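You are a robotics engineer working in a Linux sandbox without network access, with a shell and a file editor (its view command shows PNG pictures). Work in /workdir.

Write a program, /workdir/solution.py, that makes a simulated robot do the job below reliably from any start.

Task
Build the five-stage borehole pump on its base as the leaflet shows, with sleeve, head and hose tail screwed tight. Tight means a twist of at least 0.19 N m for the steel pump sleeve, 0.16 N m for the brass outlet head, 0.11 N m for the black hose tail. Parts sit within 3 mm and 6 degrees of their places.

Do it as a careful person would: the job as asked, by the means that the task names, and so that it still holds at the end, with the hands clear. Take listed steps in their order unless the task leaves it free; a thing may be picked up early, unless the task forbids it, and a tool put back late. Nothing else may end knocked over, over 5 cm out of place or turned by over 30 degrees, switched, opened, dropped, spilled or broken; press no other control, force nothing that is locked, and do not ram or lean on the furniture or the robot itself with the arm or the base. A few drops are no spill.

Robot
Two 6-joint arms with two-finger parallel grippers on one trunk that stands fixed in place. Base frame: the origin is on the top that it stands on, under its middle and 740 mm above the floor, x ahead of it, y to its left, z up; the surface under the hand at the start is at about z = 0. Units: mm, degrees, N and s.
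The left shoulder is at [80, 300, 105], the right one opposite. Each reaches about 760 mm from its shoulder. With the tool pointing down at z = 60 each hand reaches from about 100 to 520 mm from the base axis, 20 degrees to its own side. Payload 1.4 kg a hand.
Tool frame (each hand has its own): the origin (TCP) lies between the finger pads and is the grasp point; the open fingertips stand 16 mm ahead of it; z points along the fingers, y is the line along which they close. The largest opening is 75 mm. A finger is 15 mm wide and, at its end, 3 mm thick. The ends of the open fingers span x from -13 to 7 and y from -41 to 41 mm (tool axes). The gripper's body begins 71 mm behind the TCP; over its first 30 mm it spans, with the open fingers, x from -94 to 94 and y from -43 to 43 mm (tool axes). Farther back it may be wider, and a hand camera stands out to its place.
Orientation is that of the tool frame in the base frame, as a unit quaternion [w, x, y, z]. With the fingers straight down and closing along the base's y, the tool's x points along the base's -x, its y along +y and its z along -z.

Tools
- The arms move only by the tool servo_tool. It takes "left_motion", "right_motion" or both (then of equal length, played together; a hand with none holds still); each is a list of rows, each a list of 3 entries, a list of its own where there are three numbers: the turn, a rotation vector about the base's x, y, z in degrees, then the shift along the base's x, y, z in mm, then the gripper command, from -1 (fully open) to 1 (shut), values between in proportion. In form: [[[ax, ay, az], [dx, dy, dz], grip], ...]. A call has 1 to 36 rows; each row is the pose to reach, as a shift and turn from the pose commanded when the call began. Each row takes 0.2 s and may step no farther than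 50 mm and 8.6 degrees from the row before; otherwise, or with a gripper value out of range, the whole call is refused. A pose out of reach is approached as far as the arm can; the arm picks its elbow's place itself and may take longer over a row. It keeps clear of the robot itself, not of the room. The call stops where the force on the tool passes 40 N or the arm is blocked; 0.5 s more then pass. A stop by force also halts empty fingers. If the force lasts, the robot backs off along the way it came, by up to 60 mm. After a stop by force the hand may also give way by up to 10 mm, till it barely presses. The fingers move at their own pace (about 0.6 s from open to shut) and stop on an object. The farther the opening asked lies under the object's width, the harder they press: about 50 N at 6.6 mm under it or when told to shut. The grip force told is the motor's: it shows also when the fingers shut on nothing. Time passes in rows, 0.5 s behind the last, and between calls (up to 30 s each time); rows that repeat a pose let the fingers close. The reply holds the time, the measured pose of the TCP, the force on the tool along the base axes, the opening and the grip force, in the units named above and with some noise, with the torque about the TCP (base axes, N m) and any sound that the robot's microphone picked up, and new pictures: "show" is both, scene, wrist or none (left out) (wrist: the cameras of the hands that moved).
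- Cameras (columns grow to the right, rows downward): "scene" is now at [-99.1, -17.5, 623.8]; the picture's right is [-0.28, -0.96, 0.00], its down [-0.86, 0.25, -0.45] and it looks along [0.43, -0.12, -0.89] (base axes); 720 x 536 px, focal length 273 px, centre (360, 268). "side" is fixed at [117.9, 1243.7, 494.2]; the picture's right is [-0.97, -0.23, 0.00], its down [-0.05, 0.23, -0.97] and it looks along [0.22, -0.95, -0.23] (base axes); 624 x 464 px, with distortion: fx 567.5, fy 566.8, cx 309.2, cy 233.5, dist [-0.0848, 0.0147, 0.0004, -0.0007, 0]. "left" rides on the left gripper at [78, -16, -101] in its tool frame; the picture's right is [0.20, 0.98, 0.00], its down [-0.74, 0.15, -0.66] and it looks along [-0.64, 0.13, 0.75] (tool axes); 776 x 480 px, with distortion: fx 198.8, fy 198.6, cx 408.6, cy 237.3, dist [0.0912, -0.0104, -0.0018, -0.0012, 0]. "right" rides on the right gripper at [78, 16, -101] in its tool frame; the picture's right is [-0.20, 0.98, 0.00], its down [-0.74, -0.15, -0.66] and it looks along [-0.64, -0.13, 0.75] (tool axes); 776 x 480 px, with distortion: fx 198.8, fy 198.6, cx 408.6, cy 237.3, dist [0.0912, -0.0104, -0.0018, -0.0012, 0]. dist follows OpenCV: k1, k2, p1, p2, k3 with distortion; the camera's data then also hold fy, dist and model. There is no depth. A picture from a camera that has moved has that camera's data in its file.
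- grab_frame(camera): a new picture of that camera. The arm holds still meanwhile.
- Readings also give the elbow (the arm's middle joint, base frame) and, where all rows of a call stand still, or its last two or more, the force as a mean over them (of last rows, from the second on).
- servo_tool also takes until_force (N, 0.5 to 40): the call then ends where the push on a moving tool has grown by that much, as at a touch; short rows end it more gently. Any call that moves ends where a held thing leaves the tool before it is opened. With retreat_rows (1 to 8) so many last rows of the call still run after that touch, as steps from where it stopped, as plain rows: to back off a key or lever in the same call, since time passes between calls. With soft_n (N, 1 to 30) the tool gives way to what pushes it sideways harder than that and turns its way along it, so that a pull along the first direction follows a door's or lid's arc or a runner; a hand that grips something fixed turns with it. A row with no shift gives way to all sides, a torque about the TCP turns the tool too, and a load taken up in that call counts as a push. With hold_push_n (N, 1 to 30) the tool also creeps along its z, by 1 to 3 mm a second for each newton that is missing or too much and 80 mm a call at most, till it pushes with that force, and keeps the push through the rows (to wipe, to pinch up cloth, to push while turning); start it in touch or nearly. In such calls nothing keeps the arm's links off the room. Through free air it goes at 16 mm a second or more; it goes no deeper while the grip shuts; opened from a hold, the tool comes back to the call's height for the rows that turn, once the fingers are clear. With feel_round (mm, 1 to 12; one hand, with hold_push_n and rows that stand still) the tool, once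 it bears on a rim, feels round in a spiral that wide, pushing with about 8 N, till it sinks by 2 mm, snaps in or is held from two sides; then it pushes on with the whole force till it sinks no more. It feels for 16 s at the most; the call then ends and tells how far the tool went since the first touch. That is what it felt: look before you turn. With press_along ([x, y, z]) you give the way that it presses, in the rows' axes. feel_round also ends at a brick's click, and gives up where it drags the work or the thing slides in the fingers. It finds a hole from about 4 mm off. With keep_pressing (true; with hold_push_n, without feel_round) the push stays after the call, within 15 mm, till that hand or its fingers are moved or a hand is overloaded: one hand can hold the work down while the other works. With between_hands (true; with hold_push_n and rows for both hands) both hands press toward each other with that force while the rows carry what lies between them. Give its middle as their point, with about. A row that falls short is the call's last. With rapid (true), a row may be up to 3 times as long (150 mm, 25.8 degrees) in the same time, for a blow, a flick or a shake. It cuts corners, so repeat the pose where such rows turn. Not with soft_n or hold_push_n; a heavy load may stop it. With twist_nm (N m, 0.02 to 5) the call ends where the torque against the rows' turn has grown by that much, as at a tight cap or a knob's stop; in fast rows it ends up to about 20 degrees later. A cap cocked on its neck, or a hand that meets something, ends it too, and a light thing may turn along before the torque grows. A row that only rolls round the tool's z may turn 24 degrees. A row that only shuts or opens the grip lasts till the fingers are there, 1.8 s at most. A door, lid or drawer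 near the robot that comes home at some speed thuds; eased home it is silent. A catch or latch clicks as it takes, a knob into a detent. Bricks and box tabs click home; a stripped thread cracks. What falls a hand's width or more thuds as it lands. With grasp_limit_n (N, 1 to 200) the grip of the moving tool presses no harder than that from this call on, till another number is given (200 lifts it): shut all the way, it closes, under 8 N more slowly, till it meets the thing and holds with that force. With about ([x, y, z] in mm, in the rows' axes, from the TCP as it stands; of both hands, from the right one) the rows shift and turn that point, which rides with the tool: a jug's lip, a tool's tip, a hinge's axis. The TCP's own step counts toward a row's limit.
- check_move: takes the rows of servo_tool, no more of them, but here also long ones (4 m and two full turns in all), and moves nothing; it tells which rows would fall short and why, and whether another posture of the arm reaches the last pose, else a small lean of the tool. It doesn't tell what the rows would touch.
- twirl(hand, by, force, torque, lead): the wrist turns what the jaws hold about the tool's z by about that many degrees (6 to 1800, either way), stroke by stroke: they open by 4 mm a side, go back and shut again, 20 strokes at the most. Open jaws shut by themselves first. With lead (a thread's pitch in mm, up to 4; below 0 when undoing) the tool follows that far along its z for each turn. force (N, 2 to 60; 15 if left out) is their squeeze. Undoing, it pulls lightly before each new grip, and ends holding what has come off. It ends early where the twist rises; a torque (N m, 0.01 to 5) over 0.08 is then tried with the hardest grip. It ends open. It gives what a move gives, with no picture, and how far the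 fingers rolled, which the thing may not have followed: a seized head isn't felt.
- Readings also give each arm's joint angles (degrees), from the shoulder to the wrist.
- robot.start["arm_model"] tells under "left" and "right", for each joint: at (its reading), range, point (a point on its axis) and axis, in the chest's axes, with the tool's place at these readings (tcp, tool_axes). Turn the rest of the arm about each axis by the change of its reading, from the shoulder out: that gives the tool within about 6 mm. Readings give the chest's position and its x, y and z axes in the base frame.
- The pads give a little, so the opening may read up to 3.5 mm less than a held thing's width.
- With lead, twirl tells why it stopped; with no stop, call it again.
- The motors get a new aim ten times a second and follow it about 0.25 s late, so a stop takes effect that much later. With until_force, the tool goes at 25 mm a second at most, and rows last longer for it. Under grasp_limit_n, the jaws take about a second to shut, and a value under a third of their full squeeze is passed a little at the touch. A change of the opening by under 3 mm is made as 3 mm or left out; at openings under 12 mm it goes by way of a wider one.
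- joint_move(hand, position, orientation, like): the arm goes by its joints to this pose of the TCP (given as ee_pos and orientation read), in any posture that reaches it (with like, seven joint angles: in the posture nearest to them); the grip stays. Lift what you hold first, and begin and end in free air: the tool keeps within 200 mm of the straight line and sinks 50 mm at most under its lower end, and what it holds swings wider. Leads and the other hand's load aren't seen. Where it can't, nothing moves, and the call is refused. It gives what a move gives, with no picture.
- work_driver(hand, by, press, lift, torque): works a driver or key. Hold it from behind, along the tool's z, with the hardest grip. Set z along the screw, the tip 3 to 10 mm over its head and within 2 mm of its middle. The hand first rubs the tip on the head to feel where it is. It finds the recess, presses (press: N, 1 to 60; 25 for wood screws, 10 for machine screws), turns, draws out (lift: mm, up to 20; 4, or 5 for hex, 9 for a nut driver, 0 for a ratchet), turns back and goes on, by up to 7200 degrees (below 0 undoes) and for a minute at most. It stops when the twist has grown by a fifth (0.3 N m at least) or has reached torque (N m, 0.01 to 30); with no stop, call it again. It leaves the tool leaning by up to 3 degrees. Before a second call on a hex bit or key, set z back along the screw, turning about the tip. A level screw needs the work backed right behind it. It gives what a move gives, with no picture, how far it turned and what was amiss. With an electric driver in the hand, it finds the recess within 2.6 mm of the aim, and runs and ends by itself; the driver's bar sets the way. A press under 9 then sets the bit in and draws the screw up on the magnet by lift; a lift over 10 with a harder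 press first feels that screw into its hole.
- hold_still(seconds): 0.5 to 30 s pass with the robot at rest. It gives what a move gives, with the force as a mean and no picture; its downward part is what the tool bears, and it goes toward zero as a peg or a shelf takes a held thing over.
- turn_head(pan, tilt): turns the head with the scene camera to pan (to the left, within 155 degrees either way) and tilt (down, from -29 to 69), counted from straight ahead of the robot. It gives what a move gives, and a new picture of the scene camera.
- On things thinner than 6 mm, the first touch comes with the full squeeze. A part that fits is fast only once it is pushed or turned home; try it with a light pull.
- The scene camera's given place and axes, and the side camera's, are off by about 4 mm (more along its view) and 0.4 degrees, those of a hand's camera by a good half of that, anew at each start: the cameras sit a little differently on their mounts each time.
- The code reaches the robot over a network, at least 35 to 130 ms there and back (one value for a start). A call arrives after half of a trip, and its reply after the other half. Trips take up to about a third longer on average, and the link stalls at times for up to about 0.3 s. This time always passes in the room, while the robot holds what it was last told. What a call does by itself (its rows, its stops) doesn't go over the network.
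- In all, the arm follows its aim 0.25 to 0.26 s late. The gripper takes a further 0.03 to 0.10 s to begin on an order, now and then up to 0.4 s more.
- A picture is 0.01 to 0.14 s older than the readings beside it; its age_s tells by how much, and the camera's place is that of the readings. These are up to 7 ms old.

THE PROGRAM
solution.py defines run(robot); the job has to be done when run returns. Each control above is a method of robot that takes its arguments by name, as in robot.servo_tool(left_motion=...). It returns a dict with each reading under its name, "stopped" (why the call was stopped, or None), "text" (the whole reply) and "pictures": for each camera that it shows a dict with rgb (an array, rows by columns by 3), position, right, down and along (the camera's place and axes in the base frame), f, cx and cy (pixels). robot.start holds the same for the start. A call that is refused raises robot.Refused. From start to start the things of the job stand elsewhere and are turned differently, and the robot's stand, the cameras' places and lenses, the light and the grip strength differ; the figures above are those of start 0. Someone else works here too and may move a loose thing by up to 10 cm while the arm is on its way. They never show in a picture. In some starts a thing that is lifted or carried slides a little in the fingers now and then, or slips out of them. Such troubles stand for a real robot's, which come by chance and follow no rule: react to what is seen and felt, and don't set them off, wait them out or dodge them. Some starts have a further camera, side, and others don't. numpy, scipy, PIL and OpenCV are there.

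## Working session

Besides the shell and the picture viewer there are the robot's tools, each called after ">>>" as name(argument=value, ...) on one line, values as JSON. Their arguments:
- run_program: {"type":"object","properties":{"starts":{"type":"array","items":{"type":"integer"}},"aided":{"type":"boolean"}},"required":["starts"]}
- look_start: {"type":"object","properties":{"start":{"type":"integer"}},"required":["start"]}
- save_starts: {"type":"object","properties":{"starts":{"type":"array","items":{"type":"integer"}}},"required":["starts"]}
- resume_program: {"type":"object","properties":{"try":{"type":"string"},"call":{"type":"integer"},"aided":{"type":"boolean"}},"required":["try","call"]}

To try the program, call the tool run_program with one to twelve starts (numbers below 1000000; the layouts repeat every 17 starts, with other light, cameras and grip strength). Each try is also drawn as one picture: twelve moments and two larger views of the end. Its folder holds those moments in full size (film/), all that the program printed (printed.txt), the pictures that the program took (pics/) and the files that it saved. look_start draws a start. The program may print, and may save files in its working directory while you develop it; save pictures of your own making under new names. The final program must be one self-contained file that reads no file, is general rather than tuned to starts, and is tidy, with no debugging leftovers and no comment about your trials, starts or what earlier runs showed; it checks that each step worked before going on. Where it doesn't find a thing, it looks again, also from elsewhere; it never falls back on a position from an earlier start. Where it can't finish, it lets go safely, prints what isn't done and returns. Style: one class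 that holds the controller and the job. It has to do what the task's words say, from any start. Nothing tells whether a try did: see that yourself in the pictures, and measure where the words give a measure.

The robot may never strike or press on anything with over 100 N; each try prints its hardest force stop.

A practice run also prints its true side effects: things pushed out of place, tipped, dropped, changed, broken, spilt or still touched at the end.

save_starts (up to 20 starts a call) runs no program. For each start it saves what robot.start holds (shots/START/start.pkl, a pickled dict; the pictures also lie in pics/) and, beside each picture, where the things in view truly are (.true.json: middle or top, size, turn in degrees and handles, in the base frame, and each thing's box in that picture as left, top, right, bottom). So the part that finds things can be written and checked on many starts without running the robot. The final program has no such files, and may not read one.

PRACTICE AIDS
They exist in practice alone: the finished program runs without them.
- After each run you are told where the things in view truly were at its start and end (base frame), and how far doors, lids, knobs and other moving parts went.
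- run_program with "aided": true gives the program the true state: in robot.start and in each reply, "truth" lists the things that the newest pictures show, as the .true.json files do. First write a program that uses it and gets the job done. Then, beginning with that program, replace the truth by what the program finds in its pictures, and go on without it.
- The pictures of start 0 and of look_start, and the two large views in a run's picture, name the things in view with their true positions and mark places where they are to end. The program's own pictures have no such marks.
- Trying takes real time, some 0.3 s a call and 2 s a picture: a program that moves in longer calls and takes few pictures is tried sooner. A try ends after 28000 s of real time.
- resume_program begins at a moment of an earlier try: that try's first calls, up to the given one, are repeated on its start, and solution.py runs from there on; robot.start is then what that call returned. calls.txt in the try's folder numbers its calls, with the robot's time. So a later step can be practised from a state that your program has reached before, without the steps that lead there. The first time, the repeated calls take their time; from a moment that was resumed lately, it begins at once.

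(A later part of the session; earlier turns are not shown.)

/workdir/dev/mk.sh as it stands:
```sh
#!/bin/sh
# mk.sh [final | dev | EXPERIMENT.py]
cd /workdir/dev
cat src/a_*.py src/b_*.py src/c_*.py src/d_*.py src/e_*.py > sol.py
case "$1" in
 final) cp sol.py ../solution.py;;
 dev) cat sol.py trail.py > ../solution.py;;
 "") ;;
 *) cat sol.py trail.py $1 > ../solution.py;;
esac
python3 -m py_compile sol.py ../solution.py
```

```bash
cd /workdir/dev; sed -n 330,630p src/d_job.py
```

```text
    def belief(self, part):
        """A find's score, lessened far from the pump and where such a part was looked for in vain."""
        spot = spot_of(part)
        misses = sum(kind == part.kind and norm(place - spot) < 20 for kind, place in self.misses)
        return part.score - 0.36 * misses - max(abs(spot[1] - self.base[1, 3]) - 460, 0) / 200

    def survey(self, arm=None):
        """Brings the map of loose parts up to date from a new picture; what that doesn't show stays as it was."""
        view = self.look(arm)
        for kind, z in self.built:
            paint_part(view.hidden, view, kind, self.base @ pose(UP * z), 1)
        paint(view.hidden, view, apply(self.base, box([-57, 57], [-57, 57], [0, 8])))
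        paint(view.hidden, view, box([-60, 50], [-50, 50], [0, 50]))
        rows, columns = view.hidden.shape
        ground = on_level(view, np.mgrid[:rows:4, :columns:4].transpose(1, 2, 0)[..., ::-1], 10)
        near = np.min([norm(ground[..., :2] - other.points[0][:2], axis=2) for other in self.arms], 0) < 720
        near &= (ground[..., 0] > 20) & (abs(ground[..., 1] - self.base[1, 3]) < 600)
        near &= norm(ground - view.frame[:3, 3], axis=2) < 2 * view.frame[2, 3]
        region = cv2.resize(near.astype(np.uint8), None, fx=4, fy=4)[:rows, :columns]
        wood = bare_wood(view)
        if arm is None:
            region *= 1 - self.backdrop
            bare = sample(wood.astype(np.float32), project(view, BENCH)) > 0.3
            self.bare = 10 * cv2.distanceTransform(np.pad(bare, 1).astype(np.uint8), cv2.DIST_L2, 5)[1:-1, 1:-1]
        clutter = np.where(view.hidden, 0.3, ~wood).astype(np.float32)
        needed = [kind for kind, _ in self.remaining()]
        found = [part for kind in sorted(set(needed))
                 for part in spot_parts(view, kind, region, clutter, kind == "sleeve" or kind in self.dropped)]
        for part in found:  # from afar a small part's lies look alike, so it is upright till known to be otherwise
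            if part.kind != "sleeve":
                known = (old.frame for old in self.loose(part.kind) if fallen(old) and apart(old, part) < 16)
                part.frame = next(known, resting(part.kind, spot_of(part)))
        view.hidden |= 1 - region
        found += [part for part in self.parts if part.score == CLOSE_LOOK
                  or visible(view, project(view, rims(part.kind, part.frame))).mean() < 0.85]
        self.parts, taken = [], [TRUNK] + self.furniture
        for part in sorted(found, key=lambda part: -self.belief(part) - (part.kind == "sleeve")):
            free = clearance(spot_of(part)[None], np.array(taken)) > 0.5 * radius(part.kind)
            likely = self.belief(part) > (0.7 if part.kind in self.dropped else 0.9)
            if free and likely and len(self.loose(part.kind)) < needed.count(part.kind):
                self.parts.append(part)
                taken += footprint(part)

    def search(self, kind):
        """Looks for a part from the head and then, till one shows, from the hands."""
        self.park()
        self.survey()
        behind = self.base[:3, 3] + 150 * unit(self.base[:3, 3] + [100, 0, 0])
        spots = [place for name, place in self.misses[-1:] if name == kind] + [behind]
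        for spot in spots + list(box([450, 250], [0, 250, -250, 480, -480], [0])):
            for arm in self.nearest_first(spot)[:1 + (spot is behind)]:
                swings = () if self.loose(kind) else (0, 30, -30, 55, -55)
                if any(self.peer(arm, spot, 140, 200, 12, swing) for swing in swings):
                    self.survey(arm)
                    self.park(arm)

    def locate(self, arm, part, slack):
        """The part as the hand's camera sees it, or None. One that may have fallen is tried in all its lies."""
        view, kind = self.look(arm), part.kind
        tipped = 3 if kind in self.dropped and kind != "sleeve" else 0.5

        def seen(frame):
            askew = slack / 2 if abs(frame[2, 2]) < 0.9 else 0.01
            turns = UP * np.array([-8, -4, 0, 4, 8] if askew > 2.5 else [0])[:, None]
            return find_part(view, kind, frame, [slack, slack, 2, tipped, tipped, askew], turns)

        found = [seen(part.frame)]
        if slack > 5 and not self.at_pump(part.frame) and (kind in self.dropped or found[0].score < 0.5):
            trials = [resting(kind, middle(kind, part.frame), *lie) for lie in lies(kind)]
            trials.sort(key=lambda frame: -match_map(view, lone(kind), frame, 36).max())
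            found += [seen(frame) for k, frame in enumerate(trials) if k < 3 or abs(frame[2, 2]) > 0.99]
        best = max(found, key=lambda result: result.score + 0.03 * (result is found[0]))
        return best if best.score + 0.3 * min(likeness(view, kind, best.frame), 0.8) > 0.6 else None

    # ------------------------------------------------------------ picking up and setting down

    def grasps(self, part, choices):
        """Ways to take the part, each with its cost. choices: (arm, the pads' height, pitch, cost)."""
        kind, posts = part.kind, self.posts(without=part)
        width = 2 * radius(kind) if fallen(part) else GRIPS[kind][1]
        opening = min(width + 20, FULL_OPENING)
        least = 65 if kind in self.dropped and not fallen(part) else 40
        if self.at_pump(part.frame):
            least = max(least, self.top() + 15 - part.frame[2, 3])
        ends = [np.eye(4), end_for_end(kind)][:1 + (kind == "sleeve")]
        if kind == "sleeve" and self.top_end is not None:
            ends = [end for end in ends if (part.frame @ end)[:3, 2] @ self.top_end > -0.3]
        ways = []
        for arm, pads, pitch, cost in choices:
            hand, obstacles = hand_points(arm, opening), self.obstacles(arm, part)
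            for end, spin in product(ends, range(0, 360, 10)):
                grip = end @ spun(spin) @ hold(pads, pitch)
                tool = part.frame @ grip
                points = apply(tool, hand)
                if abs(tool[2, 1]) > 0.6 or not off_bench(points, hand) or clearance(points, posts) < 2:
                    continue
                low = joints_for(arm, tool)
                rise = max(least, rims(kind, part.frame)[..., 2].max() - apply(tool, PAD)[2] + 32)
                high = None if low is None else joints_for(arm, pose(UP * rise) @ tool, low)
                if high is None:
                    continue
                room = min(self.room(arm, joints, obstacles, opening) for joints in (low, high))
                strain = max(abs(low[3]) - 70, 0) + abs(low[4] - 90) / 6 + abs(low[5]) / 10 + max(50 - high[2], 0) / 3
                strain += norm(tool[:2, 3] - arm.points[0][:2]) / 40 + 60 * abs(tool[2, 1]) + 3 * max(16 - room, 0)
                strain += 15 * sum(abs(high - joints).max() < 8 for joints in self.failures)
                if room > 2:
                    ways.append(SimpleNamespace(arm=arm, part=part, grip=grip, end=end, width=width, opening=opening,
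                                                high=high, rise=rise, cost=cost + strain, stuck=False))
        return ways

    def easiest(self, ways):
        """The easiest grasp, with a liking for parts that the pump will be in the way of as it grows."""
        def cost(way):
            beyond = way.part.frame[:2, 3] - self.base[:2, 3]
            return way.cost - 40 * (beyond[0] > 20 and norm(beyond) < 210)

        return min(ways, key=cost, default=None)

    def fitters(self, kind, seat):
        """The holds with which this part can be fitted, each with a cost."""
        low, (pads, _, pitches) = seat + 45 * (kind == "sleeve"), GRIPS[kind]
        poses = [(self.top() + 22, 0), (low, 0)]
        if kind == "impeller":
            poses += list(product((low, self.top()), (-32, 32)))
        choices = []
        for arm, (rank, pitch) in product(self.arms, enumerate(pitches)):
            tools = (self.over_base(arm, *where) @ hold(pads, pitch) for where in poses)
            if all(joints_for(arm, tool) is not None for tool in tools):
                choices.append((arm, pads, pitch, 6 * rank + norm(self.base[:2, 3] - arm.points[0][:2]) / 40))
        return choices

    def movers(self, part, cost=35):
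        """The holds with which this part can at least be moved, or be stood up if it has fallen over."""
        pads, _, pitches = GRIPS[part.kind]
        if fallen(part):
            holds = [(WAISTS[part.kind], side * pitch, pitch) for side in (1, -1) for pitch in range(40, 181, 6)]
        elif part.kind == "sleeve":
            holds = [(pads, pitch, cost) for pitch in pitches] + [(*end, cost + 25) for end in SLEEVE_ENDS]
        else:
            holds = [(pads, pitch, cost) for pitch in (45, 35, 25, 15, 5)]
        return [(arm, *way) for arm in self.arms for way in holds]

    def settle(self, arm, grasp):
        """Brings the open hand the last few millimetres to where it is to grip."""
        for _ in range(4):
            self.glide(arm, grasp, pace=4, touching=True)
            miss = offset(tool_at(arm), grasp)
            if norm(miss[:2]) < 2.5 and abs(miss[2]) < 1.5:
                break

    def hover(self, way):
        """Brings the open hand over the part, by sight. False if the part isn't there or needs another grasp."""
        arm, part = way.arm, way.part
        for slack in (10, 4, 4):
            seen = self.locate(arm, part, slack)
            if seen is None:
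                self.misses.append((part.kind, spot_of(part)))
                return False
            alike = seen.frame[:3, 2] @ part.frame[:3, 2] > 0.9
            tipping = np.cross(part.frame[:3, 2], seen.frame[:3, 2])
            part.frame = pose(seen.frame[:3, 3], rot(np.degrees(tipping)) @ part.frame[:3, :3])
            grasp = part.frame @ way.grip
            above = pose(UP * way.rise) @ grasp
            if not alike or any(joints_for(arm, tool, arm.joints, 1.5) is None for tool in (grasp, above)):
                self.parts.append(SimpleNamespace(kind=part.kind, frame=grounded(seen), score=CLOSE_LOOK))
                return False
            if norm(offset(above, tool_at(arm))[:2]) < 5:
                break
            self.glide(arm, above)
        return True

    def pick(self, way):
        """Takes the part and lifts it. False, with the hand empty and above the part, if that fails."""
        arm, part = way.arm, way.part
        arm.grip = jaws(FULL_OPENING)
        self.failures.append(way.high)
        ready = self.travel(arm, way.high) and self.hover(way)
        self.forget(part)
        if not ready:
            return False
        grasp = part.frame @ way.grip
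        arm.grip = jaws(way.opening)
        self.glide(arm, pose(UP * 18) @ grasp, pose(UP * 8) @ grasp)
        self.settle(arm, grasp)
        self.set_jaws(arm, 0)
        if abs(arm.opening - way.width + 1.5) < 4:
            frame = squared(inv(tool_at(arm)) @ part.frame @ way.end)
            arm.held = SimpleNamespace(kind=part.kind, width=min(arm.opening, way.width - 1), frame=frame)
            self.glide(arm, pose(UP * 15) @ grasp, pace=6, touching=True)
            self.glide(arm, pose(UP * way.rise) @ grasp, touching=self.at_pump(part.frame))
            if tool_at(arm)[2, 3] > grasp[2, 3] + way.rise / 2:
                self.failures.pop()
                return True
            way.stuck = True
        self.misses.append((part.kind, spot_of(part)))
        arm.held = None
        self.set_jaws(arm, FULL_OPENING)
        self.glide(arm, pose(UP * way.rise) @ grasp)
        return False

    def clear_spots(self, holder, takers):
        """Places on the bench with room for the held part, well apart, those handiest for the arms first."""
        kind, spots, posts = holder.held.kind, BENCH.reshape(-1, 3), self.posts()
        gaps = np.minimum((norm(spots[:, None, :2] - posts[:, :2], axis=2) - posts[:, 2]).min(1), self.bare.ravel() + 8)
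        gaps -= max(radius(kind), height(kind) / 2)
        reach = np.min([norm(spots - arm.points[0], axis=1) for arm in takers], 0)
        stretch = np.maximum(norm(spots - holder.points[0], axis=1) - 480, 0)
        order, chosen = np.argsort(abs(reach - 370) / 6 + stretch / 3 - np.minimum(gaps, 60)), []
        for spot in spots[order[gaps[order] > 12]]:
            if all(norm(spot - other) > 35 for other in chosen):
                chosen.append(spot)
                yield spot

    def releases(self, arm, takers):
        """Poses in which the hand can leave its part on the bench, upright ones first, each with how it will lie."""
        kind, obstacles, hand = arm.held.kind, self.obstacles(arm), hand_points(arm, FULL_OPENING)
        sides = [(sign * tilt,) * 2 for tilt in TILTS[kind] for sign in (1, -1)]
        tipping = 0 if kind == "sleeve" else bearing((height(kind) / 2, radius(kind)))
        flops = [(sign * tilt, 0) for tilt in np.arange(10, tipping - 1, 10) for sign in (1, -1)]
        for tilt, rest in [(0, 0)] + flops + sides:
            if not off_bench(apply(resting(kind, (0, 0), tilt) @ inv(arm.held.frame), hand), hand):
                continue
            for spot in islice(self.clear_spots(arm, takers), 120):
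                for swing in SWINGS[::-1] if rest else SWINGS:
                    toward = bearing(spot - arm.points[0]) + swing
                    frame = resting(kind, spot, tilt, toward)
                    low = joints_for(arm, frame @ inv(arm.held.frame), margin=6)
                    if low is None or self.room(arm, low, obstacles, FULL_OPENING) < 12:
                        continue
                    high = joints_for(arm, pose(UP * 50) @ frame @ inv(arm.held.frame), low, margin=6)
                    if high is not None:
                        yield frame, high, SimpleNamespace(kind=kind, frame=resting(kind, spot, rest, toward), score=2)
                        if not rest:
                            break

    def set_down(self, arm, fitters=()):
        """Puts the held part on a clear place of the bench, from where it is easy to go on with it."""
        kind, options, arm.local = arm.held.kind, [], np.zeros(3)
        known = kind == "sleeve" and self.top_end is not None
        for frame, high, part in islice(self.releases(arm, [fitter[0] for fitter in fitters] or [arm]), 30):
            if known:
                self.top_end = part.frame[:3, 2]
            ways = self.grasps(part, fitters if fitters and not fallen(part) else self.movers(part))
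            cost = min((way.cost for way in ways), default=200) + 150 * fallen(part)
            options.append((cost + len(options), frame, high, part))
            if min(option[0] for option in options) < (245 if fallen(part) else 35 if fitters else 60) + len(options):
                break
        if not options:
            raise RuntimeError("there is no room to set a part down")
        _, frame, high, part = min(options, key=lambda option: option[0])
        if known:
            self.top_end = part.frame[:3, 2]
        if not self.travel(arm, high):
            raise RuntimeError("the arm was stopped on its way")
        self.check_hold(arm, self.look(arm), 2.5)
        tool = frame @ inv(arm.held.frame)
        self.glide(arm, pose(UP * 12) @ tool)
        self.glide(arm, pose(UP * -5) @ tool, pace=4, touching=True)
        self.let_go(arm)
        self.glide(arm, pose(UP * 50) @ tool)
        self.parts.append(part)
        self.in_doubt = False

    def make_room(self, part):
        """A grasp of a loose part that keeps the hand from this one, or None. The bench round it is kept free."""
        others, self.parts = [other for other in self.parts if other is not part], [part]
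        ways = self.grasps(part, self.movers(part))
        self.parts += others
        self.bare[norm(BENCH - part.frame[:3, 3], axis=2) < 170] = 0
        for way in sorted(ways, key=lambda way: way.cost)[:12]:
            hand = apply(part.frame @ way.grip, hand_points(way.arm, way.opening))
            for other in (other for other in others if clearance(hand, np.array(footprint(other))) < 3):
                if moves := self.grasps(other, self.movers(other)):
                    return self.easiest(moves)
        return None

    def fetch(self, kind, seat):
        """Gets a part into a hand that can fit it, by way of a better place or lie on the bench if need be."""
        fitters = self.fitters(kind, seat)
        for attempt in range(10):
            self.search(kind)
            wanted = self.loose(kind)
            if not wanted:
                self.in_doubt = True
                raise RuntimeError("it is nowhere to be seen")
            direct = [way for part in wanted if not fallen(part) for way in self.grasps(part, fitters)]
            way = self.easiest(direct)
            if way is None or way.cost > 55:
                relays = [way for part in wanted for way in self.grasps(part, self.movers(part, 50 + 10 * attempt))]
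                way = self.easiest(direct + relays)
            way = way or self.make_room(wanted[0])
            if way is None:
                self.forget(wanted[0])
                self.misses.append((kind, spot_of(wanted[0])))
            elif self.pick(way):
                if any(way is other for other in direct):
                    return way.arm
                self.set_down(way.arm, fitters if way.part.kind == kind else ())
        raise RuntimeError("it can't be picked up")
```

```bash
cd /workdir/dev; sed -n 1,270p src/e_job.py
```

```text
    # ------------------------------------------------------------ fitting

    def top(self):
        return max(z + height(kind) for kind, z in self.built)

    def at_pump(self, frame, reach=45):
        return bool(norm((frame - self.base)[:2, 3]) < reach)

    def over_base(self, arm, level, swing=0.0):
        """The frame of a part on the pump's axis, turned to suit this arm."""
        return pose(self.base[:3, 3] + UP * level) @ spun(self.facing(arm) + swing)

    def part_at(self, arm):
        return tool_at(arm) @ arm.held.frame

    def level(self, arm):
        """The height of the held part's foot."""
        return self.part_at(arm)[2, 3]

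    def swing(self, arm):
        """How far the hand is turned about the pump's axis from facing it."""
        return bearing(rot(-UP * (self.facing(arm) + 90)) @ tool_at(arm)[:3, 1])

    def tool_for(self, arm, level, swing=0.0, aside=(0, 0)):
        """The tool's frame that puts the held part upright on the pump's axis."""
        return pose((*aside, 0)) @ self.over_base(arm, level, swing) @ inv(arm.held.frame)

    def check_hold(self, arm, view, slack):
        """Corrects the part's place in the hand by the hand's own picture, searching wider if it matches badly."""
        frame, view.frame = view.frame, arm.mount
        pivot = pose(UP * apply(inv(arm.held.frame), PAD)[2])
        model, best = shape([(arm.held.kind, -pivot[2, 3])]), None
        for reach, turns in ((slack, (0, -2 * slack, 2 * slack)), (5, range(-30, 31, 5))):
            found = find(view, model, arm.held.frame @ pivot, [reach, 0.3, reach, 0.2, max(turns) / 2, 0.2],
                         [(0, turn, 0) for turn in turns], 8)
            best = found if best is None or found.score > best.score + 0.06 else best
            if best.score > 0.45:
                break
        view.frame = frame
        if best.score > 0.3:
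            arm.held.frame = squared(best.frame @ inv(pivot))

    def watch_pose(self, watcher, arm, level):
        """Joints at which the other hand's camera sees the seat from the side, or None."""
        poses = [joints_for(arm, self.tool_for(arm, level + rise, swing))
                 for rise, swing in ((20, 0), (0, -34), (0, 34), (-60, 0))]
        worker = [arm_points(arm, joints, FULL_OPENING) for joints in [arm.joints] + poses if joints is not None]
        obstacles = self.posts(), cKDTree(np.vstack(worker))
        side = np.sign(self.facing(watcher) - self.facing(arm))
        aims = (32, 44), (-32, 44), (32, 56), (0, 44)
        for far, angle, (askew, pitch) in product((170, 210, 260, 330), (90, 75, 105, 60), aims):
            sight = self.facing(arm) + side * angle
            axes = rot(UP * (sight - side * askew)) @ leaning(pitch)
            camera = self.base[:3, 3] + UP * (level + 0.2 * far) - far * heading(sight)
            joints = joints_for(watcher, pose(camera - axes @ watcher.mount[:3, 3], axes))
            if joints is not None and self.room(watcher, joints, obstacles) > 28:
                return joints
        return None

    def mark(self, level):
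        """A model of what shows of the pump below this height, with its origin there."""
        shown = [(kind, z - level) for kind, z in self.built if z + height(kind) > level - 110 and kind != "valve"]
        if any(kind == "sleeve" for kind, _ in shown):
            shown = [(kind, z) for kind, z in shown if kind in THREADS]
        return shape(shown)

    def compare(self, view, kind, part, level):
        """Where a part that was found in a view lies against the pump there, and the weight of that; or None."""
        gate = self.base @ pose(UP * level)
        paint_part(view.hidden, view, kind, part.frame, 2)
        view.field = None
        mark = find(view, self.mark(level), gate, [2.5, 2.5, 2.5, 0.4, 0.4, 0.01], tries=8)
        if min(part.score, mark.score) < 0.3:
            return None
        ray = np.r_[unit(gate[:3, 3] - view.frame[:3, 3]), 0, 0, 0]
        spread = inv(part.weight) + inv(mark.weight) + 25 * np.outer(ray, ray)
        return gate @ inv(mark.frame) @ part.frame, inv(spread + np.diag([0.15, 0.15, 0.3, 0.3, 0.3, 9]) ** 2)

    def sight(self, arm, eyes, level):
        """Measures the held part against the pump at this height, and corrects the arm by that."""
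        kind, measures = arm.held.kind, []
        for eye in eyes:
            view = self.look(eye)
            if eye is arm:
                self.check_hold(arm, view, 1.5)
                part = SimpleNamespace(frame=self.part_at(arm), score=1, weight=np.diag([25, 25, 4, 0.2, 0.2, 1]))
            else:
                part = find(view, lone(kind), self.part_at(arm), [2.5, 2.5, 2.5, 1.5, 1.5, 0.01], tries=8)
            measures.append(self.compare(view, kind, part, level))
        step = fused(measures, self.part_at(arm), [3, 3, 3, 1.5, 1.5, 0.01])
        arm.held.frame = squared(inv(tool_at(arm)) @ nudged(self.part_at(arm), np.r_[0, 0, 0, step[3:]]))
        arm.local = arm.local + step[:3]

    def watchers(self, arm, level):
        """Takes the other hand to where it sees the pump at this height. Returns the hands that watch."""
        watcher = self.other(arm)
        post = self.watch_pose(watcher, arm, level)
        return [arm, watcher] if post is not None and self.travel(watcher, post) else [arm]

    def bring(self, arm, rim):
        """Takes the held part to above the pump. Returns the hands that watch the rim."""
        top = self.top()
        self.check_hold(arm, self.look(arm), 2.5)
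        overs = [self.over_base(arm, top + 24) @ pose(axes=rot([0, -lean, 0])) for lean in (0, 5, 10, 15)]
        goals = [joints for over in overs if (joints := joints_for(arm, over @ inv(arm.held.frame))) is not None]
        if not goals or not self.travel(arm, goals[0]):
            raise RuntimeError("the hand can't bring it over the pump")
        eyes = self.watchers(arm, rim)
        self.check_hold(arm, self.look(arm), 2.5)
        self.glide(arm, self.tool_for(arm, top + 12))
        self.sight(arm, eyes if rim > top - 30 else [arm], top)
        return eyes

    def off_axis(self, arm, aside=(0, 0)):
        return norm((self.part_at(arm) - self.base)[:2, 3] - aside)

    def centre(self, arm, eyes, rim, aside=(0, 0)):
        """Holds the part just over a rim and lines it up by sight."""
        for _ in range(3):
            if not self.glide(arm, self.tool_for(arm, rim + 5, aside=aside), pace=5):
                raise RuntimeError("the hand can't hold it square")
            self.sight(arm, eyes, rim)
            if self.off_axis(arm, aside) < 1.3:
                break

    def enter(self, arm, eyes, rim, depth):
        """Pecks with the held part at a rim till its foot gets that far below it.

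        The head and the tail have no shaft to guide them and tip in the fingers if they catch the rim, so they are
        pressed less and are looked at again.
        """
        unguided = arm.held.kind in ("head", "tail")
        for attempt in range(12):
            aside = 0.3 * max(attempt - 2, 0) * heading(137 * attempt) - heading(self.facing(arm))
            aside = aside[:2] * (0.5 if unguided else 1)
            self.centre(arm, eyes, rim, aside)
            self.glide(arm, self.tool_for(arm, rim - depth - (5 if unguided else 8), 0, aside), pace=3, touching=True)
            if unguided:
                self.sight(arm, eyes, rim)
            square = not unguided or self.off_axis(arm) < 2 and tilt_of(self.part_at(arm)) < 4
            if self.level(arm) < rim - depth and square:
                return True
        return False

    def key(self, arm):
        """Turns the impeller to and fro on the shaft's shoulder till it drops onto the hexagon."""
        for swing in (0, 11, 22, 33, 12, -6, -17, -28, -36, -14, 8, 28, 0):
            self.glide(arm, self.tool_for(arm, HEXAGON_TOP - 11, swing), pace=8, touching=True)
            if self.level(arm) < HEXAGON_TOP - 5:
                return True
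        return False

    def lowest(self, arm, seat):
        """How low the hand can take the part, with its palm clear of the shaft and its camera of the bench."""
        if arm.held.kind != "sleeve":
            tool = self.tool_for(arm, 0)
            return max(seat, SHAFT_TOP - tool[2, 3] - min(62 / max(-tool[2, 2], 0.1), 86))
        for level in np.arange(seat, seat + 55, 5):
            tool = self.tool_for(arm, level)
            camera = apply(tool, hand_blocks(arm, 60)[-2])
            if joints_for(arm, tool) is not None and clearance(camera, self.posts()) > 10:
                return level
        return seat + 55

    def lower(self, arm, seat, press=5):
        """Guides the part down to its seat, or as far as the hand can, easing it off where it catches."""
        goal, swing, stalls = self.lowest(arm, seat), self.swing(arm), 0
        press *= goal == seat
        while self.level(arm) > goal + 2.5 and stalls < 6:
            before, stride = self.level(arm), 12 if stalls else 28
            aside = -(1 + stalls / 3) * heading(self.facing(arm) + 40 * (stalls % 3 - 1) * (stalls > 0))[:2]
            if stalls:
                swing -= 8 * np.sign(swing)
                self.glide(arm, self.tool_for(arm, before + 4, swing, aside), pace=5, touching=True)
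            self.glide(arm, self.tool_for(arm, max(goal - press, before - stride), swing, aside), pace=6, touching=True)
            stalls = stalls + 1 if self.level(arm) > before - 3 else 0
        return stalls < 6

    def fit_part(self, arm, rest):
        """Puts the held part on the pump and lets go of it. Returns the hands that can see it there."""
        kind, top = arm.held.kind, self.top()
        rim = {"strainer": SHAFT_FOOT, "diffuser": rest + 8.3, "tail": SEATS["head"] + height("head")}.get(kind, top)
        eyes = self.bring(arm, rim)
        self.in_doubt = True
        if rim < top and not self.lower(arm, rim + 12, 0):
            raise RuntimeError("it doesn't go over the shaft")
        if not self.enter(arm, eyes, rim, min(5, (rim - rest) / 2.5)):
            raise RuntimeError("it doesn't find its way in")
        if kind == "impeller" and not self.key(arm):
            raise RuntimeError("it doesn't take the hexagon")
        if not self.lower(arm, rest):
            raise RuntimeError("it doesn't slide home")
        self.let_go(arm)
        self.back_off(arm)
        return eyes

    def let_go(self, arm):
        width, arm.held = arm.held.width, None
        self.set_jaws(arm, width + 25)

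    def back_off(self, arm):
        """Draws the open hand away from the pump."""
        tool = tool_at(arm)
        back, across = -unit(tool[:3, 2] * [1, 1, 0]), tool[:3, 1]
        for rise, lean in ((14, 0), (10, 6), (6, 12), (6, 20)):
            first, last = np.r_[UP * 4 + back * 20, -across * lean / 4], np.r_[UP * rise + back * 70, -across * lean]
            if self.glide(arm, nudged(tool, first), nudged(tool, last)):
                break
        arm.local = np.zeros(3)

    def draw_off(self, arm):
        """Lifts the held part straight off the pump. False if it doesn't come."""
        clear, stalls = self.top() + 8, 0
        while self.level(arm) < clear and stalls < 3:
            before, part = self.level(arm), self.over_base(arm, self.level(arm), 0.6 * self.swing(arm))
            if tilt_of(self.part_at(arm)) > 8:
                part = self.part_at(arm)
            self.glide(arm, pose(UP * min(25, clear + 8 - before)) @ part @ inv(arm.held.frame), pace=6, touching=True)
            stalls += self.level(arm) < before + 3
        return self.level(arm) > self.top() + 2

    def sits(self, part, level):
        return (part is not None and abs(part.frame[2, 3] - level) < 2.8 and tilt_of(part.frame) < 4
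                and self.at_pump(part.frame, 3))

    def strays(self, view, kind, rest, least):
        """Matches better than least for a part that hangs on the pump above its seat, or sits cocked."""
        tips = box(*[[-30, -15, 0, 15, 30]] * 2, [0])
        found = [find_part(view, kind, self.base @ pose(UP * level), [5, 5, 6, 15, 15, 0.01], tips)
                 for level in np.arange(rest, max(self.top(), rest) + 10, 15)]
        return [part for part in found
                if part.score > least and part.frame[2, 3] > rest - 3 and likeness(view, kind, part.frame) > 0.5]

    def measure(self, view, kind, part, rest):
        """Like compare, for a part that was let go. A match that is too low has slid onto the part below."""
        seen = self.compare(view, kind, part, rest + min(height(kind), 30))
        return seen if seen and seen[0][2, 3] > rest - RUNS.get(kind, 0) - 4.5 else None

    def inspect(self, kind, rest, eyes=()):
        """The part as the hands' cameras see it on the pump, or None if it isn't there.

        eyes are the hands that saw it put there. Without them the hands go to look, and only a clear sight counts.
        """
        place, clear, faint, strays, best = self.base @ pose(UP * rest), [], [], [], 0
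        model = shape([(kind, 0)], [(name, z - rest) for name, z in self.built[-2:]])
        looks = [(self.base[:3, 3], back, rest + height(kind) + 25, 38) for back in (110, 160, 220)]
        for eye in eyes or [arm for arm in self.arms if any(self.peer(arm, *look) for look in looks)]:
            view = self.look(eye)
            part = find(view, model, place, [3, 3, 4, 2, 2, 0.01], tries=8)
            plain = part.score > 0.52 and likeness(view, kind, part.frame) > 0.25
            if not plain or part.score < 0.68:
                strays += self.strays(view, kind, rest, max(part.score + 0.05, 0.48))
            (clear if plain else faint).append(self.measure(view, kind, part, rest))
            best = max(best, part.score * bool(plain and clear[-1]))
        stray = max(strays, key=lambda stray: stray.score, default=None)
        if stray and stray.score > best + 0.1 or not any(clear + faint if eyes else clear):
            return stray
        frame = nudged(place, fused(clear if any(clear) else faint, place, [2, 2, 9, 5, 5, 0.01]))
        return SimpleNamespace(kind=kind, frame=frame, score=CLOSE_LOOK)

    # ------------------------------------------------------------ screwing

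    def stroke_plan(self, kind, lift=6):
        """The arm, hold and swing that turn the part farthest in one stroke, and can then lift it that much."""
        level = SEATS[kind] + RUNS[kind]
        for swing, arm, pitch in product((50, 42, 34, 26), self.nearest_first(self.base[:3, 3]), (46, 52, 58)):
            grip = hold(THREADS[kind][0], pitch)
            poses = [(level + 6, -swing), (level + 6, swing), (level + lift, 0)]
            if all(joints_for(arm, self.over_base(arm, *where) @ grip, margin=6) is not None for where in poses):
                return arm, grip, swing
```

```bash
cd /workdir/dev; sed -n 270,520p src/e_job.py; cat trail.py
```

```text
                return arm, grip, swing
        raise RuntimeError("no hand can turn it")

    def reach_round(self, arm, grip, swing, opening):
        """Brings the open hand round the uppermost part of the pump."""
        level = self.built[-1][1]
        gate, tool = self.base @ pose(UP * level), self.over_base(arm, level, swing) @ grip
        joints = joints_for(arm, pose(UP * 6 - 50 * heading(self.facing(arm) + swing)) @ tool, margin=2)
        arm.grip = jaws(FULL_OPENING)
        if joints is None or not self.travel(arm, joints):
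            raise RuntimeError("the hand can't get to it")
        seen = find(self.look(arm), self.mark(level), gate, [3, 3, 3, 0.5, 0.5, 0.01], tries=8)
        if seen.score > 0.3:
            arm.local = arm.local + (gate - seen.frame)[:3, 3]
        arm.grip = jaws(opening)
        self.glide(arm, tool, pace=10)

    def arc(self, arm, grip, level, first, last, **options):
        turns = np.linspace(first, last, int(abs(last - first) / 6) + 2)[1:]
        return self.glide(arm, *[self.over_base(arm, level, turn) @ grip for turn in turns], **options)

    def twist(self, arm):
        """The torque about the pump's axis with which the part resists being screwed on."""
        return arm.moment[2] + np.cross(tool_at(arm)[:3, 3] - self.base[:3, 3], arm.force)[2] / 1000

    def recentre(self, arm, grip):
        """Corrects the arm by its hold: with the fingers shut on the part, the pump's axis lies midway between them."""
        tool = tool_at(arm)
        across = unit(tool[:3, 1] * [1, 1, 0])
        arm.local = arm.local - 0.7 * across * (across @ (tool @ inv(grip) - self.base)[:3, 3])

    def take_hold(self, arm, grip, level, swing, width, squeeze):
        """Swings the open hand to the start of a stroke and grips the part."""
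        self.arc(arm, grip, level, self.swing(arm), swing, pace=35)
        self.settle(arm, self.over_base(arm, level, swing) @ grip)
        self.set_jaws(arm, 0, grasp_limit_n=squeeze)
        if abs(arm.opening - width) > 7:
            raise RuntimeError("the fingers miss it")
        self.recentre(arm, grip)

    def stroke(self, arm, grip, level, swing, goal, step):
        """Turns the gripped part on, in short steps once it resists. Returns how far, and the greatest twist."""
        at, most = swing, 0.0
        while at > -swing and most < goal:
            last, at = at, max(at - step, -swing)
            self.arc(arm, grip, level, last, at, pace=30, touching=True)
            if self.twist(arm) > 0.14:
                self.play([(arm, [arm.aim] * 5)])
                most = max(most, self.twist(arm))
                step = 6 if most > 0.14 else step
        return swing - at, most

    def screw(self, kind):
        """Turns the part down stroke by stroke, till two holds in a row meet a twist well over that asked for.

        Returns the arm and the turns made, which are None if the part never came tight.
        """
        _, width, squeeze, tight = THREADS[kind]
        goal, opening = 2 * tight + 0.1, min(width + 22, FULL_OPENING)
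        self.park()
        arm, grip, swing = self.stroke_plan(kind)
        self.reach_round(arm, grip, swing, opening)
        turns, firm, twist = 0.0, 0, 0.0
        while firm < 2 and turns < THREAD_TURNS + 2:
            level = SEATS[kind] + RUNS[kind] * max(1 - turns / THREAD_TURNS, 0)
            self.take_hold(arm, grip, level, swing, width, HARDEST if 0.14 < twist < goal else squeeze)
            step = 6 if twist > 0.14 else 20 if turns > 1.5 else 34
            turned, twist = self.stroke(arm, grip, level, swing, goal, step)
            turns += turned / 360
            firm = firm + 1 if twist > goal else 0
            if twist < 0.14:
                self.recentre(arm, grip)
            self.set_jaws(arm, opening)
        self.set_jaws(arm, FULL_OPENING, grasp_limit_n=HARDEST)
        self.back_off(arm)
        return arm, turns if firm >= 2 else None

    def unscrew(self, kind):
        """Turns the part back, at the end under a light pull, till it comes free. Returns the arm that holds it."""
        self.park()
        arm, grip, swing = self.stroke_plan(kind, SHAFT_TOP + 15 - SEATS[kind])
        self.reach_round(arm, grip, -swing, FULL_OPENING)
        for turns in np.arange(0, THREAD_TURNS + 2, swing / 180):
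            level = SEATS[kind] + RUNS[kind] * min(turns / THREAD_TURNS, 1)
            late = turns > THREAD_TURNS - 0.6
            self.take_hold(arm, grip, level, -swing, THREADS[kind][1], HARDEST)
            frame = squared(inv(tool_at(arm)) @ self.over_base(arm, level, self.swing(arm)))
            self.arc(arm, grip, level + 18 * late, -swing, swing, pace=20, touching=True)
            if late:
                self.glide(arm, self.over_base(arm, level + 38, 0.6 * swing) @ grip, pace=6, touching=True)
            if (tool_at(arm) @ frame)[2, 3] > level + 16 and arm.opening > THREADS[kind][1] - 5:
                arm.held = SimpleNamespace(kind=kind, width=arm.opening, frame=frame)
                return arm
            self.set_jaws(arm, FULL_OPENING)
        raise RuntimeError("it doesn't come off")

    # ------------------------------------------------------------ the steps

    def prepare(self):
        """Finds the base and calibrates both arms on it."""
        if self.base is None:
            self.drive([(arm, [PARKED]) for arm in self.arms])
            for arm in self.arms:
                self.find_fingers(arm)
        for pan, tilt in ((0, 54), (15, 60), (-15, 48)):
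            if self.base is None:
                self.call("turn_head", pan=pan, tilt=tilt)
                view = self.look()
                self.base, (self.backdrop, self.furniture) = find_base(view), find_furniture(view)
        if self.base is None:
            raise RuntimeError("the pump's base is nowhere to be seen")
        self.survey()
        for arm in self.arms:
            self.learn_arm(arm)
        if not self.prepared():
            raise RuntimeError("a hand's camera doesn't find the base")

    def prepared(self):
        return all(len(arm.sights) > 1 for arm in self.arms)

    def add(self, kind, seat):
        """Fits the next part and looks at the result. If it doesn't sit right, it is taken off again."""
        rest, part = seat + RUNS.get(kind, 0), None
        if not self.in_doubt:
            part = self.inspect(kind, rest, self.fit_part(self.fetch(kind, seat), rest))
        if not self.sits(part, rest):
            self.park()
            part = self.inspect(kind, rest)
        if part is None:
            self.in_doubt = False
        elif self.sits(part, rest) or not self.take_off(part, seat):
            self.built.append((kind, rest))
            self.misses, self.failures, self.in_doubt = [], [], False

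    def take_off(self, part, seat):
        """Moves a part that doesn't sit right to the bench. False if its thread holds it after all.

        Only one end of the sleeve takes the head's thread; in the other the head drops onto the rim.
        """
        kind = part.kind
        sunk = part.frame[2, 3] < seat + 1.2 and tilt_of(part.frame) < 4
        self.parts.append(part)
        self.park()
        way = self.easiest(self.grasps(part, self.fitters(kind, seat)) or self.grasps(part, self.movers(part)))
        if way is None or not self.pick(way):
            self.parts = [other for other in self.parts if not self.at_pump(other.frame)]
            if way and way.stuck and kind in THREADS and tilt_of(part.frame) < 4:
                return False
            raise RuntimeError("it sits badly and can't be taken off")
        self.reversed = kind == "head" and bool(sunk)
        self.set_down(way.arm, self.fitters(kind, seat))
        self.doubt_top()
        return True

    def tighten(self, kind):
        """Screws the uppermost part home. Unless it took its full turns, its height is checked by sight."""
        arm, turns = self.screw(kind)
        self.built.pop()
        self.in_doubt = True
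        if turns is None:
            raise RuntimeError("its thread doesn't take")
        if turns < THREAD_TURNS - 0.5 and not self.sits(self.inspect(kind, SEATS[kind], [arm]), SEATS[kind]):
            raise RuntimeError("it binds before it is home")
        self.built.append((kind, SEATS[kind]))
        self.in_doubt = False

    def turn_sleeve_over(self):
        """Lifts the sleeve off, squared by sight so that it leaves the spider behind, to refit it the other way up."""
        arm = self.unscrew("sleeve")
        self.built.pop()
        self.reversed, self.in_doubt = False, True
        eyes = self.watchers(arm, self.top())
        for level in (105, 135, 155):
            self.centre(arm, eyes, level)
        if not self.draw_off(arm):
            raise RuntimeError("the sleeve sticks on the stages")
        self.park(self.other(arm))
        arm.held.frame = squared(arm.held.frame @ end_for_end("sleeve"))
        self.top_end = np.zeros(3)
        self.set_down(arm, self.fitters("sleeve", SEATS["sleeve"]))
        self.doubt_top()

    def doubt_top(self):
        """Has the spider or the valve, which lie loose on top, checked again after a part was lifted off over it."""
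        if self.built[-1][0] in ("spider", "valve"):
            self.built.pop()
            self.in_doubt = True

    def recover(self):
        """Empties the hands safely and takes them clear."""
        for arm in sorted(self.arms, key=lambda arm: arm.held is not None):
            near = self.base is not None and self.at_pump(tool_at(arm))
            if arm.held and not near:
                self.set_down(arm)
            elif arm.held and self.draw_off(arm):
                self.set_down(arm)
                self.doubt_top()
            else:
                arm.held = None
                self.set_jaws(arm, FULL_OPENING, grasp_limit_n=HARDEST)
                if near:
                    self.back_off(arm)
            self.park(arm)
        self.misses = []

    def unscrewed(self):
        """The uppermost part, if it has yet to be screwed tight."""
        kind, z = self.built[-1]
        return kind if kind in THREADS and z > SEATS[kind] else None

    def advance(self):
        """Does the next thing that the pump needs."""
        if not self.prepared():
            self.prepare()
        elif self.unscrewed():
            self.tighten(self.unscrewed())
        elif self.reversed and not self.in_doubt:
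            self.turn_sleeve_over()
        else:
            self.add(*self.remaining()[0])

    def build(self):
        trouble, tries, best = None, 0, 0
        while (self.remaining() or self.unscrewed()) and tries < 24:
            tries, best = 0 if len(self.built) > best else tries + 1, max(best, len(self.built))
            try:
                if trouble:
                    self.recover()
                trouble = None
                self.advance()
            except RuntimeError as error:
                trouble, tries = error, tries + 2
        for _ in range(3):
            with suppress(RuntimeError):
                self.recover()
                break
        undone = [f"screw the {self.unscrewed()} tight"] * bool(self.unscrewed())
        undone += [f"fit the {kind}" for kind, _ in self.remaining()]
        reason = trouble or "it doesn't sit right"
        print(f"Not done: {', '.join(undone)} ({reason})." if undone else "The pump is built.")


def run(robot):
    PumpBuilder(robot).build()

# ======================= practice only =======================
import pickle,time,sys,traceback,copy,os,glob
np.set_printoptions(precision=1,suppress=True,linewidth=220)
KIND={'strainer ring':'strainer','orange stage impeller':'impeller','grey diffuser':'diffuser','white bearing spider':'spider','red check valve':'valve','steel pump sleeve':'sleeve','brass outlet head':'head','black hose tail':'tail'}
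LOG=dict(views=[],finds=[],calls=[],marks=[],first=0)
_find=find
def find(view,model,prior,slack,turns=(np.zeros(3),),tries=4):
    r=_find(view,model,prior,slack,turns,tries)
    if hasattr(view,'no'):
        LOG['finds'].append(dict(view=view.no,frame=view.frame.copy(),hidden=cv2.imencode('.png',view.hidden)[1],model=model,prior=prior.copy(),slack=slack,turns=turns,tries=tries,res=copy.copy(r)))
    return r
class Spy:
    def __init__(s,robot): s.r=robot;s.start=robot.start;s.n=0;s.truth=None;s.clock=robot.start.get('clock',0);s.Refused=robot.Refused
    def __getattr__(s,name):
        def f(**k):
            o=getattr(s.r,name)(**k);s.n+=1;s.last=o;s.clock=o.get('clock',s.clock)
            if o.get('truth') is not None and o.get('pictures'): s.truth=o['truth']
            LOG['calls'].append((name,k,{a:b for a,b in o.items() if a not in('pictures','text')}))
            if o.get('stopped'): print('   STOPPED',s.n,o['stopped'][:110])
            if o.get('heard'): print('   HEARD',s.n,o.get('heard'))
            return o
        return f
class Dev(PumpBuilder):
    def look(s,arm=None):
        v=super().look(arm);v.no=len(LOG['views']);v.cam=arm.name if arm else 'scene'
        LOG['views'].append(dict(png=cv2.imencode('.jpg',v.rgb.astype(np.uint8),[1,97,cv2.IMWRITE_JPEG_SAMPLING_FACTOR,cv2.IMWRITE_JPEG_SAMPLING_FACTOR_444])[1],cam=v.cam,call=s.robot.n,frame=v.frame.copy(),focal=v.focal,centre=v.centre,dist=v.dist,hidden=cv2.imencode('.png',v.hidden)[1],truth=s.robot.truth,built=list(s.built),base=s.base))
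        return v
    def say(s,*a): print(f'[{s.robot.n} {s.robot.clock:.0f}s v{len(LOG["views"])-1} f{len(LOG["finds"])-1}]',*a,flush=True)
    def where(s,arm):
        p=s.part_at(arm) if arm.held else tool_at(arm);R=rot(-UP*s.facing(arm))
        return f"{arm.name[0]} {R@(p[:3,3]-s.base[:3,3])} tilt {np.degrees(R@p[:3,2])[:2] if arm.held else ''} F {R@arm.force} o {arm.opening}"
    def true(s,kind=None,near=30):
        T=[t for t in s.robot.truth or [] if norm(np.array(t['centre'][:2])-s.base[:2,3])<near and (kind is None or KIND.get(t['name'])==kind)]
        return ' '.join(f"TRUE {KIND.get(t['name'],t['name'])[:4]} {t['centre'][:2]} {t['foot_top_z']} y{t['yaw']} t{t['tilt']}" for t in sorted(T,key=lambda t:t['foot_top_z'][1])[-1:])
    def truly(s,kind,spot):
        T=[t for t in s.robot.truth or [] if KIND.get(t['name'])==kind]
        t=min(T,key=lambda t:norm(np.array(t['centre'][:2])-spot[:2]),default=None)
        return t and f"TRUE {t['centre']} y{t['yaw']} t{t['tilt']}"
    def keep(s):
        pickle.dump(({k:v for k,v in s.__dict__.items() if k!='robot'},s.robot.n),open(f'state_{s.robot.n}_{s.robot.clock:.2f}.pkl','wb'))
    def dump(s): pickle.dump(LOG,open('log.pkl','wb'))
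def run(robot):
    sys.stdout=open('out.txt','w',buffering=1)
    if 'arm_model' in robot.start and robot.start.get('clock',0)<1: d=Dev(Spy(robot))
    else:
        d=Dev.__new__(Dev);d.robot=Spy(robot);no=os.getcwd().split('start')[-1].split('_')[0]
        f=min(glob.glob(f'/workdir/runs/*_start{no}/state_*_*.pkl'),key=lambda f:abs(float(f[:-4].split('_')[-1])-robot.start['clock']))
        st,n=pickle.load(open(f,'rb'));d.__dict__.update(st);d.robot.n=LOG['first']=n;print('resumed',f,robot.start['clock'])
    t=time.time();c=time.process_time()
    try: experiment(d) if 'experiment' in globals() else d.build()
    except Exception: print(traceback.format_exc())
    finally: d.dump();print('sim',round(d.robot.clock),'real',round(time.time()-t),'cpu',round(time.process_time()-c))
def traced(name,after=None,before=None):
    f=getattr(PumpBuilder,name)
    def g(s,*a,**k):
        if before: before(s,*a,**k)
        r=f(s,*a,**k)
        if after: after(s,r,*a,**k)
        return r
    setattr(Dev,name,g)
def _advance(s):
    s.keep()
    s.say('=====',len(s.built)-2,s.unscrewed() and 'tighten' or s.remaining()[0][0],'DOUBT'*s.in_doubt,'REVERSED'*bool(s.reversed))
    try: PumpBuilder.advance(s)
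    except RuntimeError as e: s.say('TROUBLE',e);s.dump();raise
Dev.advance=_advance
def _part(p): return f'{p.kind} {middle(p.kind,p.frame).round()} t{tilt_of(p.frame):.0f} b{bearing(p.frame[:3,2]):.0f} s{p.score:.2f}' if p else 'None'
traced('glide',lambda s,r,arm,*a,**k: (not r and s.say('GLIDE FAILED',sys._getframe(2).f_code.co_name), k.get('touching') and getattr(s,'verbose',0) and s.say('    glide',s.where(arm))))
traced('travel',lambda s,r,arm,*a: not r and s.say('TRAVEL FAILED',sys._getframe(2).f_code.co_name))
traced('prepare',lambda s,r: s.say([(len(a.sights),a.offsets.round(1)) for a in s.arms],len(s.parts)))
traced('sight',lambda s,r,arm,*a: arm.held.kind in('head','tail') and s.say('   sight',s.where(arm),s.true(arm.held.kind)))
traced('pick',lambda s,r,way: r or s.say('PICK FAILED',way.arm.opening,'stuck'*way.stuck),lambda s,way: s.say(' pick',way.arm.name[0],f"h{np.degrees(np.arctan2(-way.grip[2,0]*way.end[2,2],-way.grip[2,2]*way.end[2,2])):.0f} c{way.cost:.0f}",_part(way.part)))
traced('locate',lambda s,r,arm,part,slack: (r is None or r.score<.5 or part.kind in s.dropped and slack>5) and s.say('  LOCATE',_part(r),s.truly(part.kind,middle(part.kind,part.frame))))
traced('set_down',lambda s,r,arm,*a: s.say(' SET DOWN',_part(s.parts[-1])))
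traced('survey',lambda s,r,arm=None: arm and s.say(' HAND SURVEY',arm.name,len(s.parts)))
def _enter(s,arm,eyes,rim,depth): s.n0=s.robot.n
traced('enter',lambda s,r,arm,eyes,rim,depth: s.say(f'  enter {r} calls {s.robot.n-s.n0} rim {rim:.1f}',s.where(arm)),_enter)
traced('lower',lambda s,r,arm,seat,*a: r or s.say(f'  LOWER FAILED {seat:.1f}',s.where(arm)))
traced('draw_off',lambda s,r,arm: s.say('  draw_off',r,s.where(arm)))
traced('inspect',lambda s,r,kind,rest,eyes=(): s.say('  inspect' if eyes else '  INSPECT',r and offset(r.frame,s.base@pose(UP*rest))[:5],r and round(r.score,2),s.true(kind)))
traced('stroke',lambda s,r,arm,grip,*a: s.say(f'   stroke {r[0]:.0f} tw {r[1]:.2f}',(tool_at(arm)@inv(grip))[:3,3]-s.base[:3,3]))
traced('take_hold',lambda s,r,arm,grip,level,swing,*a: swing<0 and s.say('   undo hold',(tool_at(arm)@inv(grip))[:3,3]-s.base[:3,3],arm.opening))
traced('screw',lambda s,r,kind: s.say('  screwed',kind,r[0].name,r[1]))
traced('unscrew',lambda s,r,kind: s.say('  unscrewed',s.where(r)))
traced('make_room',lambda s,r,part: s.say(' MAKE ROOM for',_part(part),'by',_part(r and r.part)))
```

```bash
cd /workdir/dev; ./mk.sh dev; tail -5 ../solution.py | cut -c1-100; df -h /workdir | tail -1; du -sh ../runs; ls ../runs | tail -20; cat brief.sh
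```

```text
traced('stroke',lambda s,r,arm,grip,*a: s.say(f'   stroke {r[0]:.0f} tw {r[1]:.2f}',(tool_at(arm)@in
traced('take_hold',lambda s,r,arm,grip,level,swing,*a: swing<0 and s.say('   undo hold',(tool_at(arm
traced('screw',lambda s,r,kind: s.say('  screwed',kind,r[0].name,r[1]))
traced('unscrew',lambda s,r,kind: s.say('  unscrewed',s.where(r)))
traced('make_room',lambda s,r,part: s.say(' MAKE ROOM for',_part(part),'by',_part(r and r.part)))
/dev/vda        252G  6.6G   75G   9% /
4.7G	../runs
029_start118
029_start200
029_start201
029_start202
029_start203
029_start8
030_start343
030_start344
030_start346
030_start347
030_start348
030_start349
030_start351
030_start352
030_start353
030_start354
030_start355
030_start356
031_start346
032_start346
#!/bin/sh
# brief.sh RUNNO [starts]: only the unusual lines
r=$1; shift
for d in ${@:-$(ls -d /workdir/runs/${r}_start* | sed 's/.*start//')}; do echo "== $d"; grep -E "FAILED|TROUBLE|LOCATE|SURVEY|STOPPED|HEARD|SET DOWN|screwed|enter False|calls [2-9][0-9]|calls 1[0-9][0-9]|^sim|ROOM|INSPECT|draw_off|DOUBT|REVERSED|Not done|Error|Traceback" /workdir/runs/${r}_start$d/out.txt | grep -v "screwed.* 3\.0" | sed 's/ v[0-9]* f[0-9]*\]/]/' | cut -c1-150; done
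```

>>> resume_program(try="030_start346", call=636, aided=true)

```text
start 346: the program ran to its end; ended at 2521 s after 537 calls; force stops 0; side effects: none; picture: runs/033_start346/film.png
truly, at the start (base frame, mm): strainer ring middle [505.0, 234.0, 15.0], turned 92.0 degrees; orange stage impeller middle [425.0, 181.0, 9.0], turned 169.0 degrees; grey diffuser middle [142.0, -190.0, 10.0], turned 176.0 degrees; orange stage impeller middle [392.0, 275.0, 9.0], turned 174.0 degrees; grey diffuser middle [372.0, -285.0, 10.0], turned -152.0 degrees; orange stage impeller middle [519.0, -144.0, 9.0], turned 62.0 degrees; grey diffuser middle [247.0, -90.0, 10.0], turned -58.0 degrees; orange stage impeller middle [500.0, 8.0, 9.0], turned -127.0 degrees; grey diffuser middle [332.0, -486.0, 10.0], turned 158.0 degrees; orange stage impeller middle [322.0, 332.0, 9.0], turned 52.0 degrees; grey diffuser middle [207.0, -272.0, 10.0], turned 5.0 degrees; white bearing spider middle [128.0, -40.0, 6.0], turned 113.0 degrees; red check valve middle [325.0, -375.0, 13.0], turned -155.0 degrees; steel pump sleeve middle [163.0, 170.0, 30.0], turned -122.0 degrees; brass outlet head middle [345.0, -176.0, 19.0], turned -147.0 degrees; black hose tail middle [457.0, -229.0, 23.0], turned 8.0 degrees
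truly, at the end (base frame, mm): strainer ring middle [371.0, -70.0, 47.0], turned 46.0 degrees; red check valve middle [370.0, -70.0, 221.0], turned -99.0 degrees; steel pump sleeve middle [370.0, -70.0, 126.0], turned -100.0 degrees; brass outlet head middle [370.0, -70.0, 201.0], turned -162.0 degrees; black hose tail middle [370.0, -70.0, 232.0], turned 35.0 degrees; clear starter cover middle [410.0, 580.0, 40.0], turned -90.0 degrees
```

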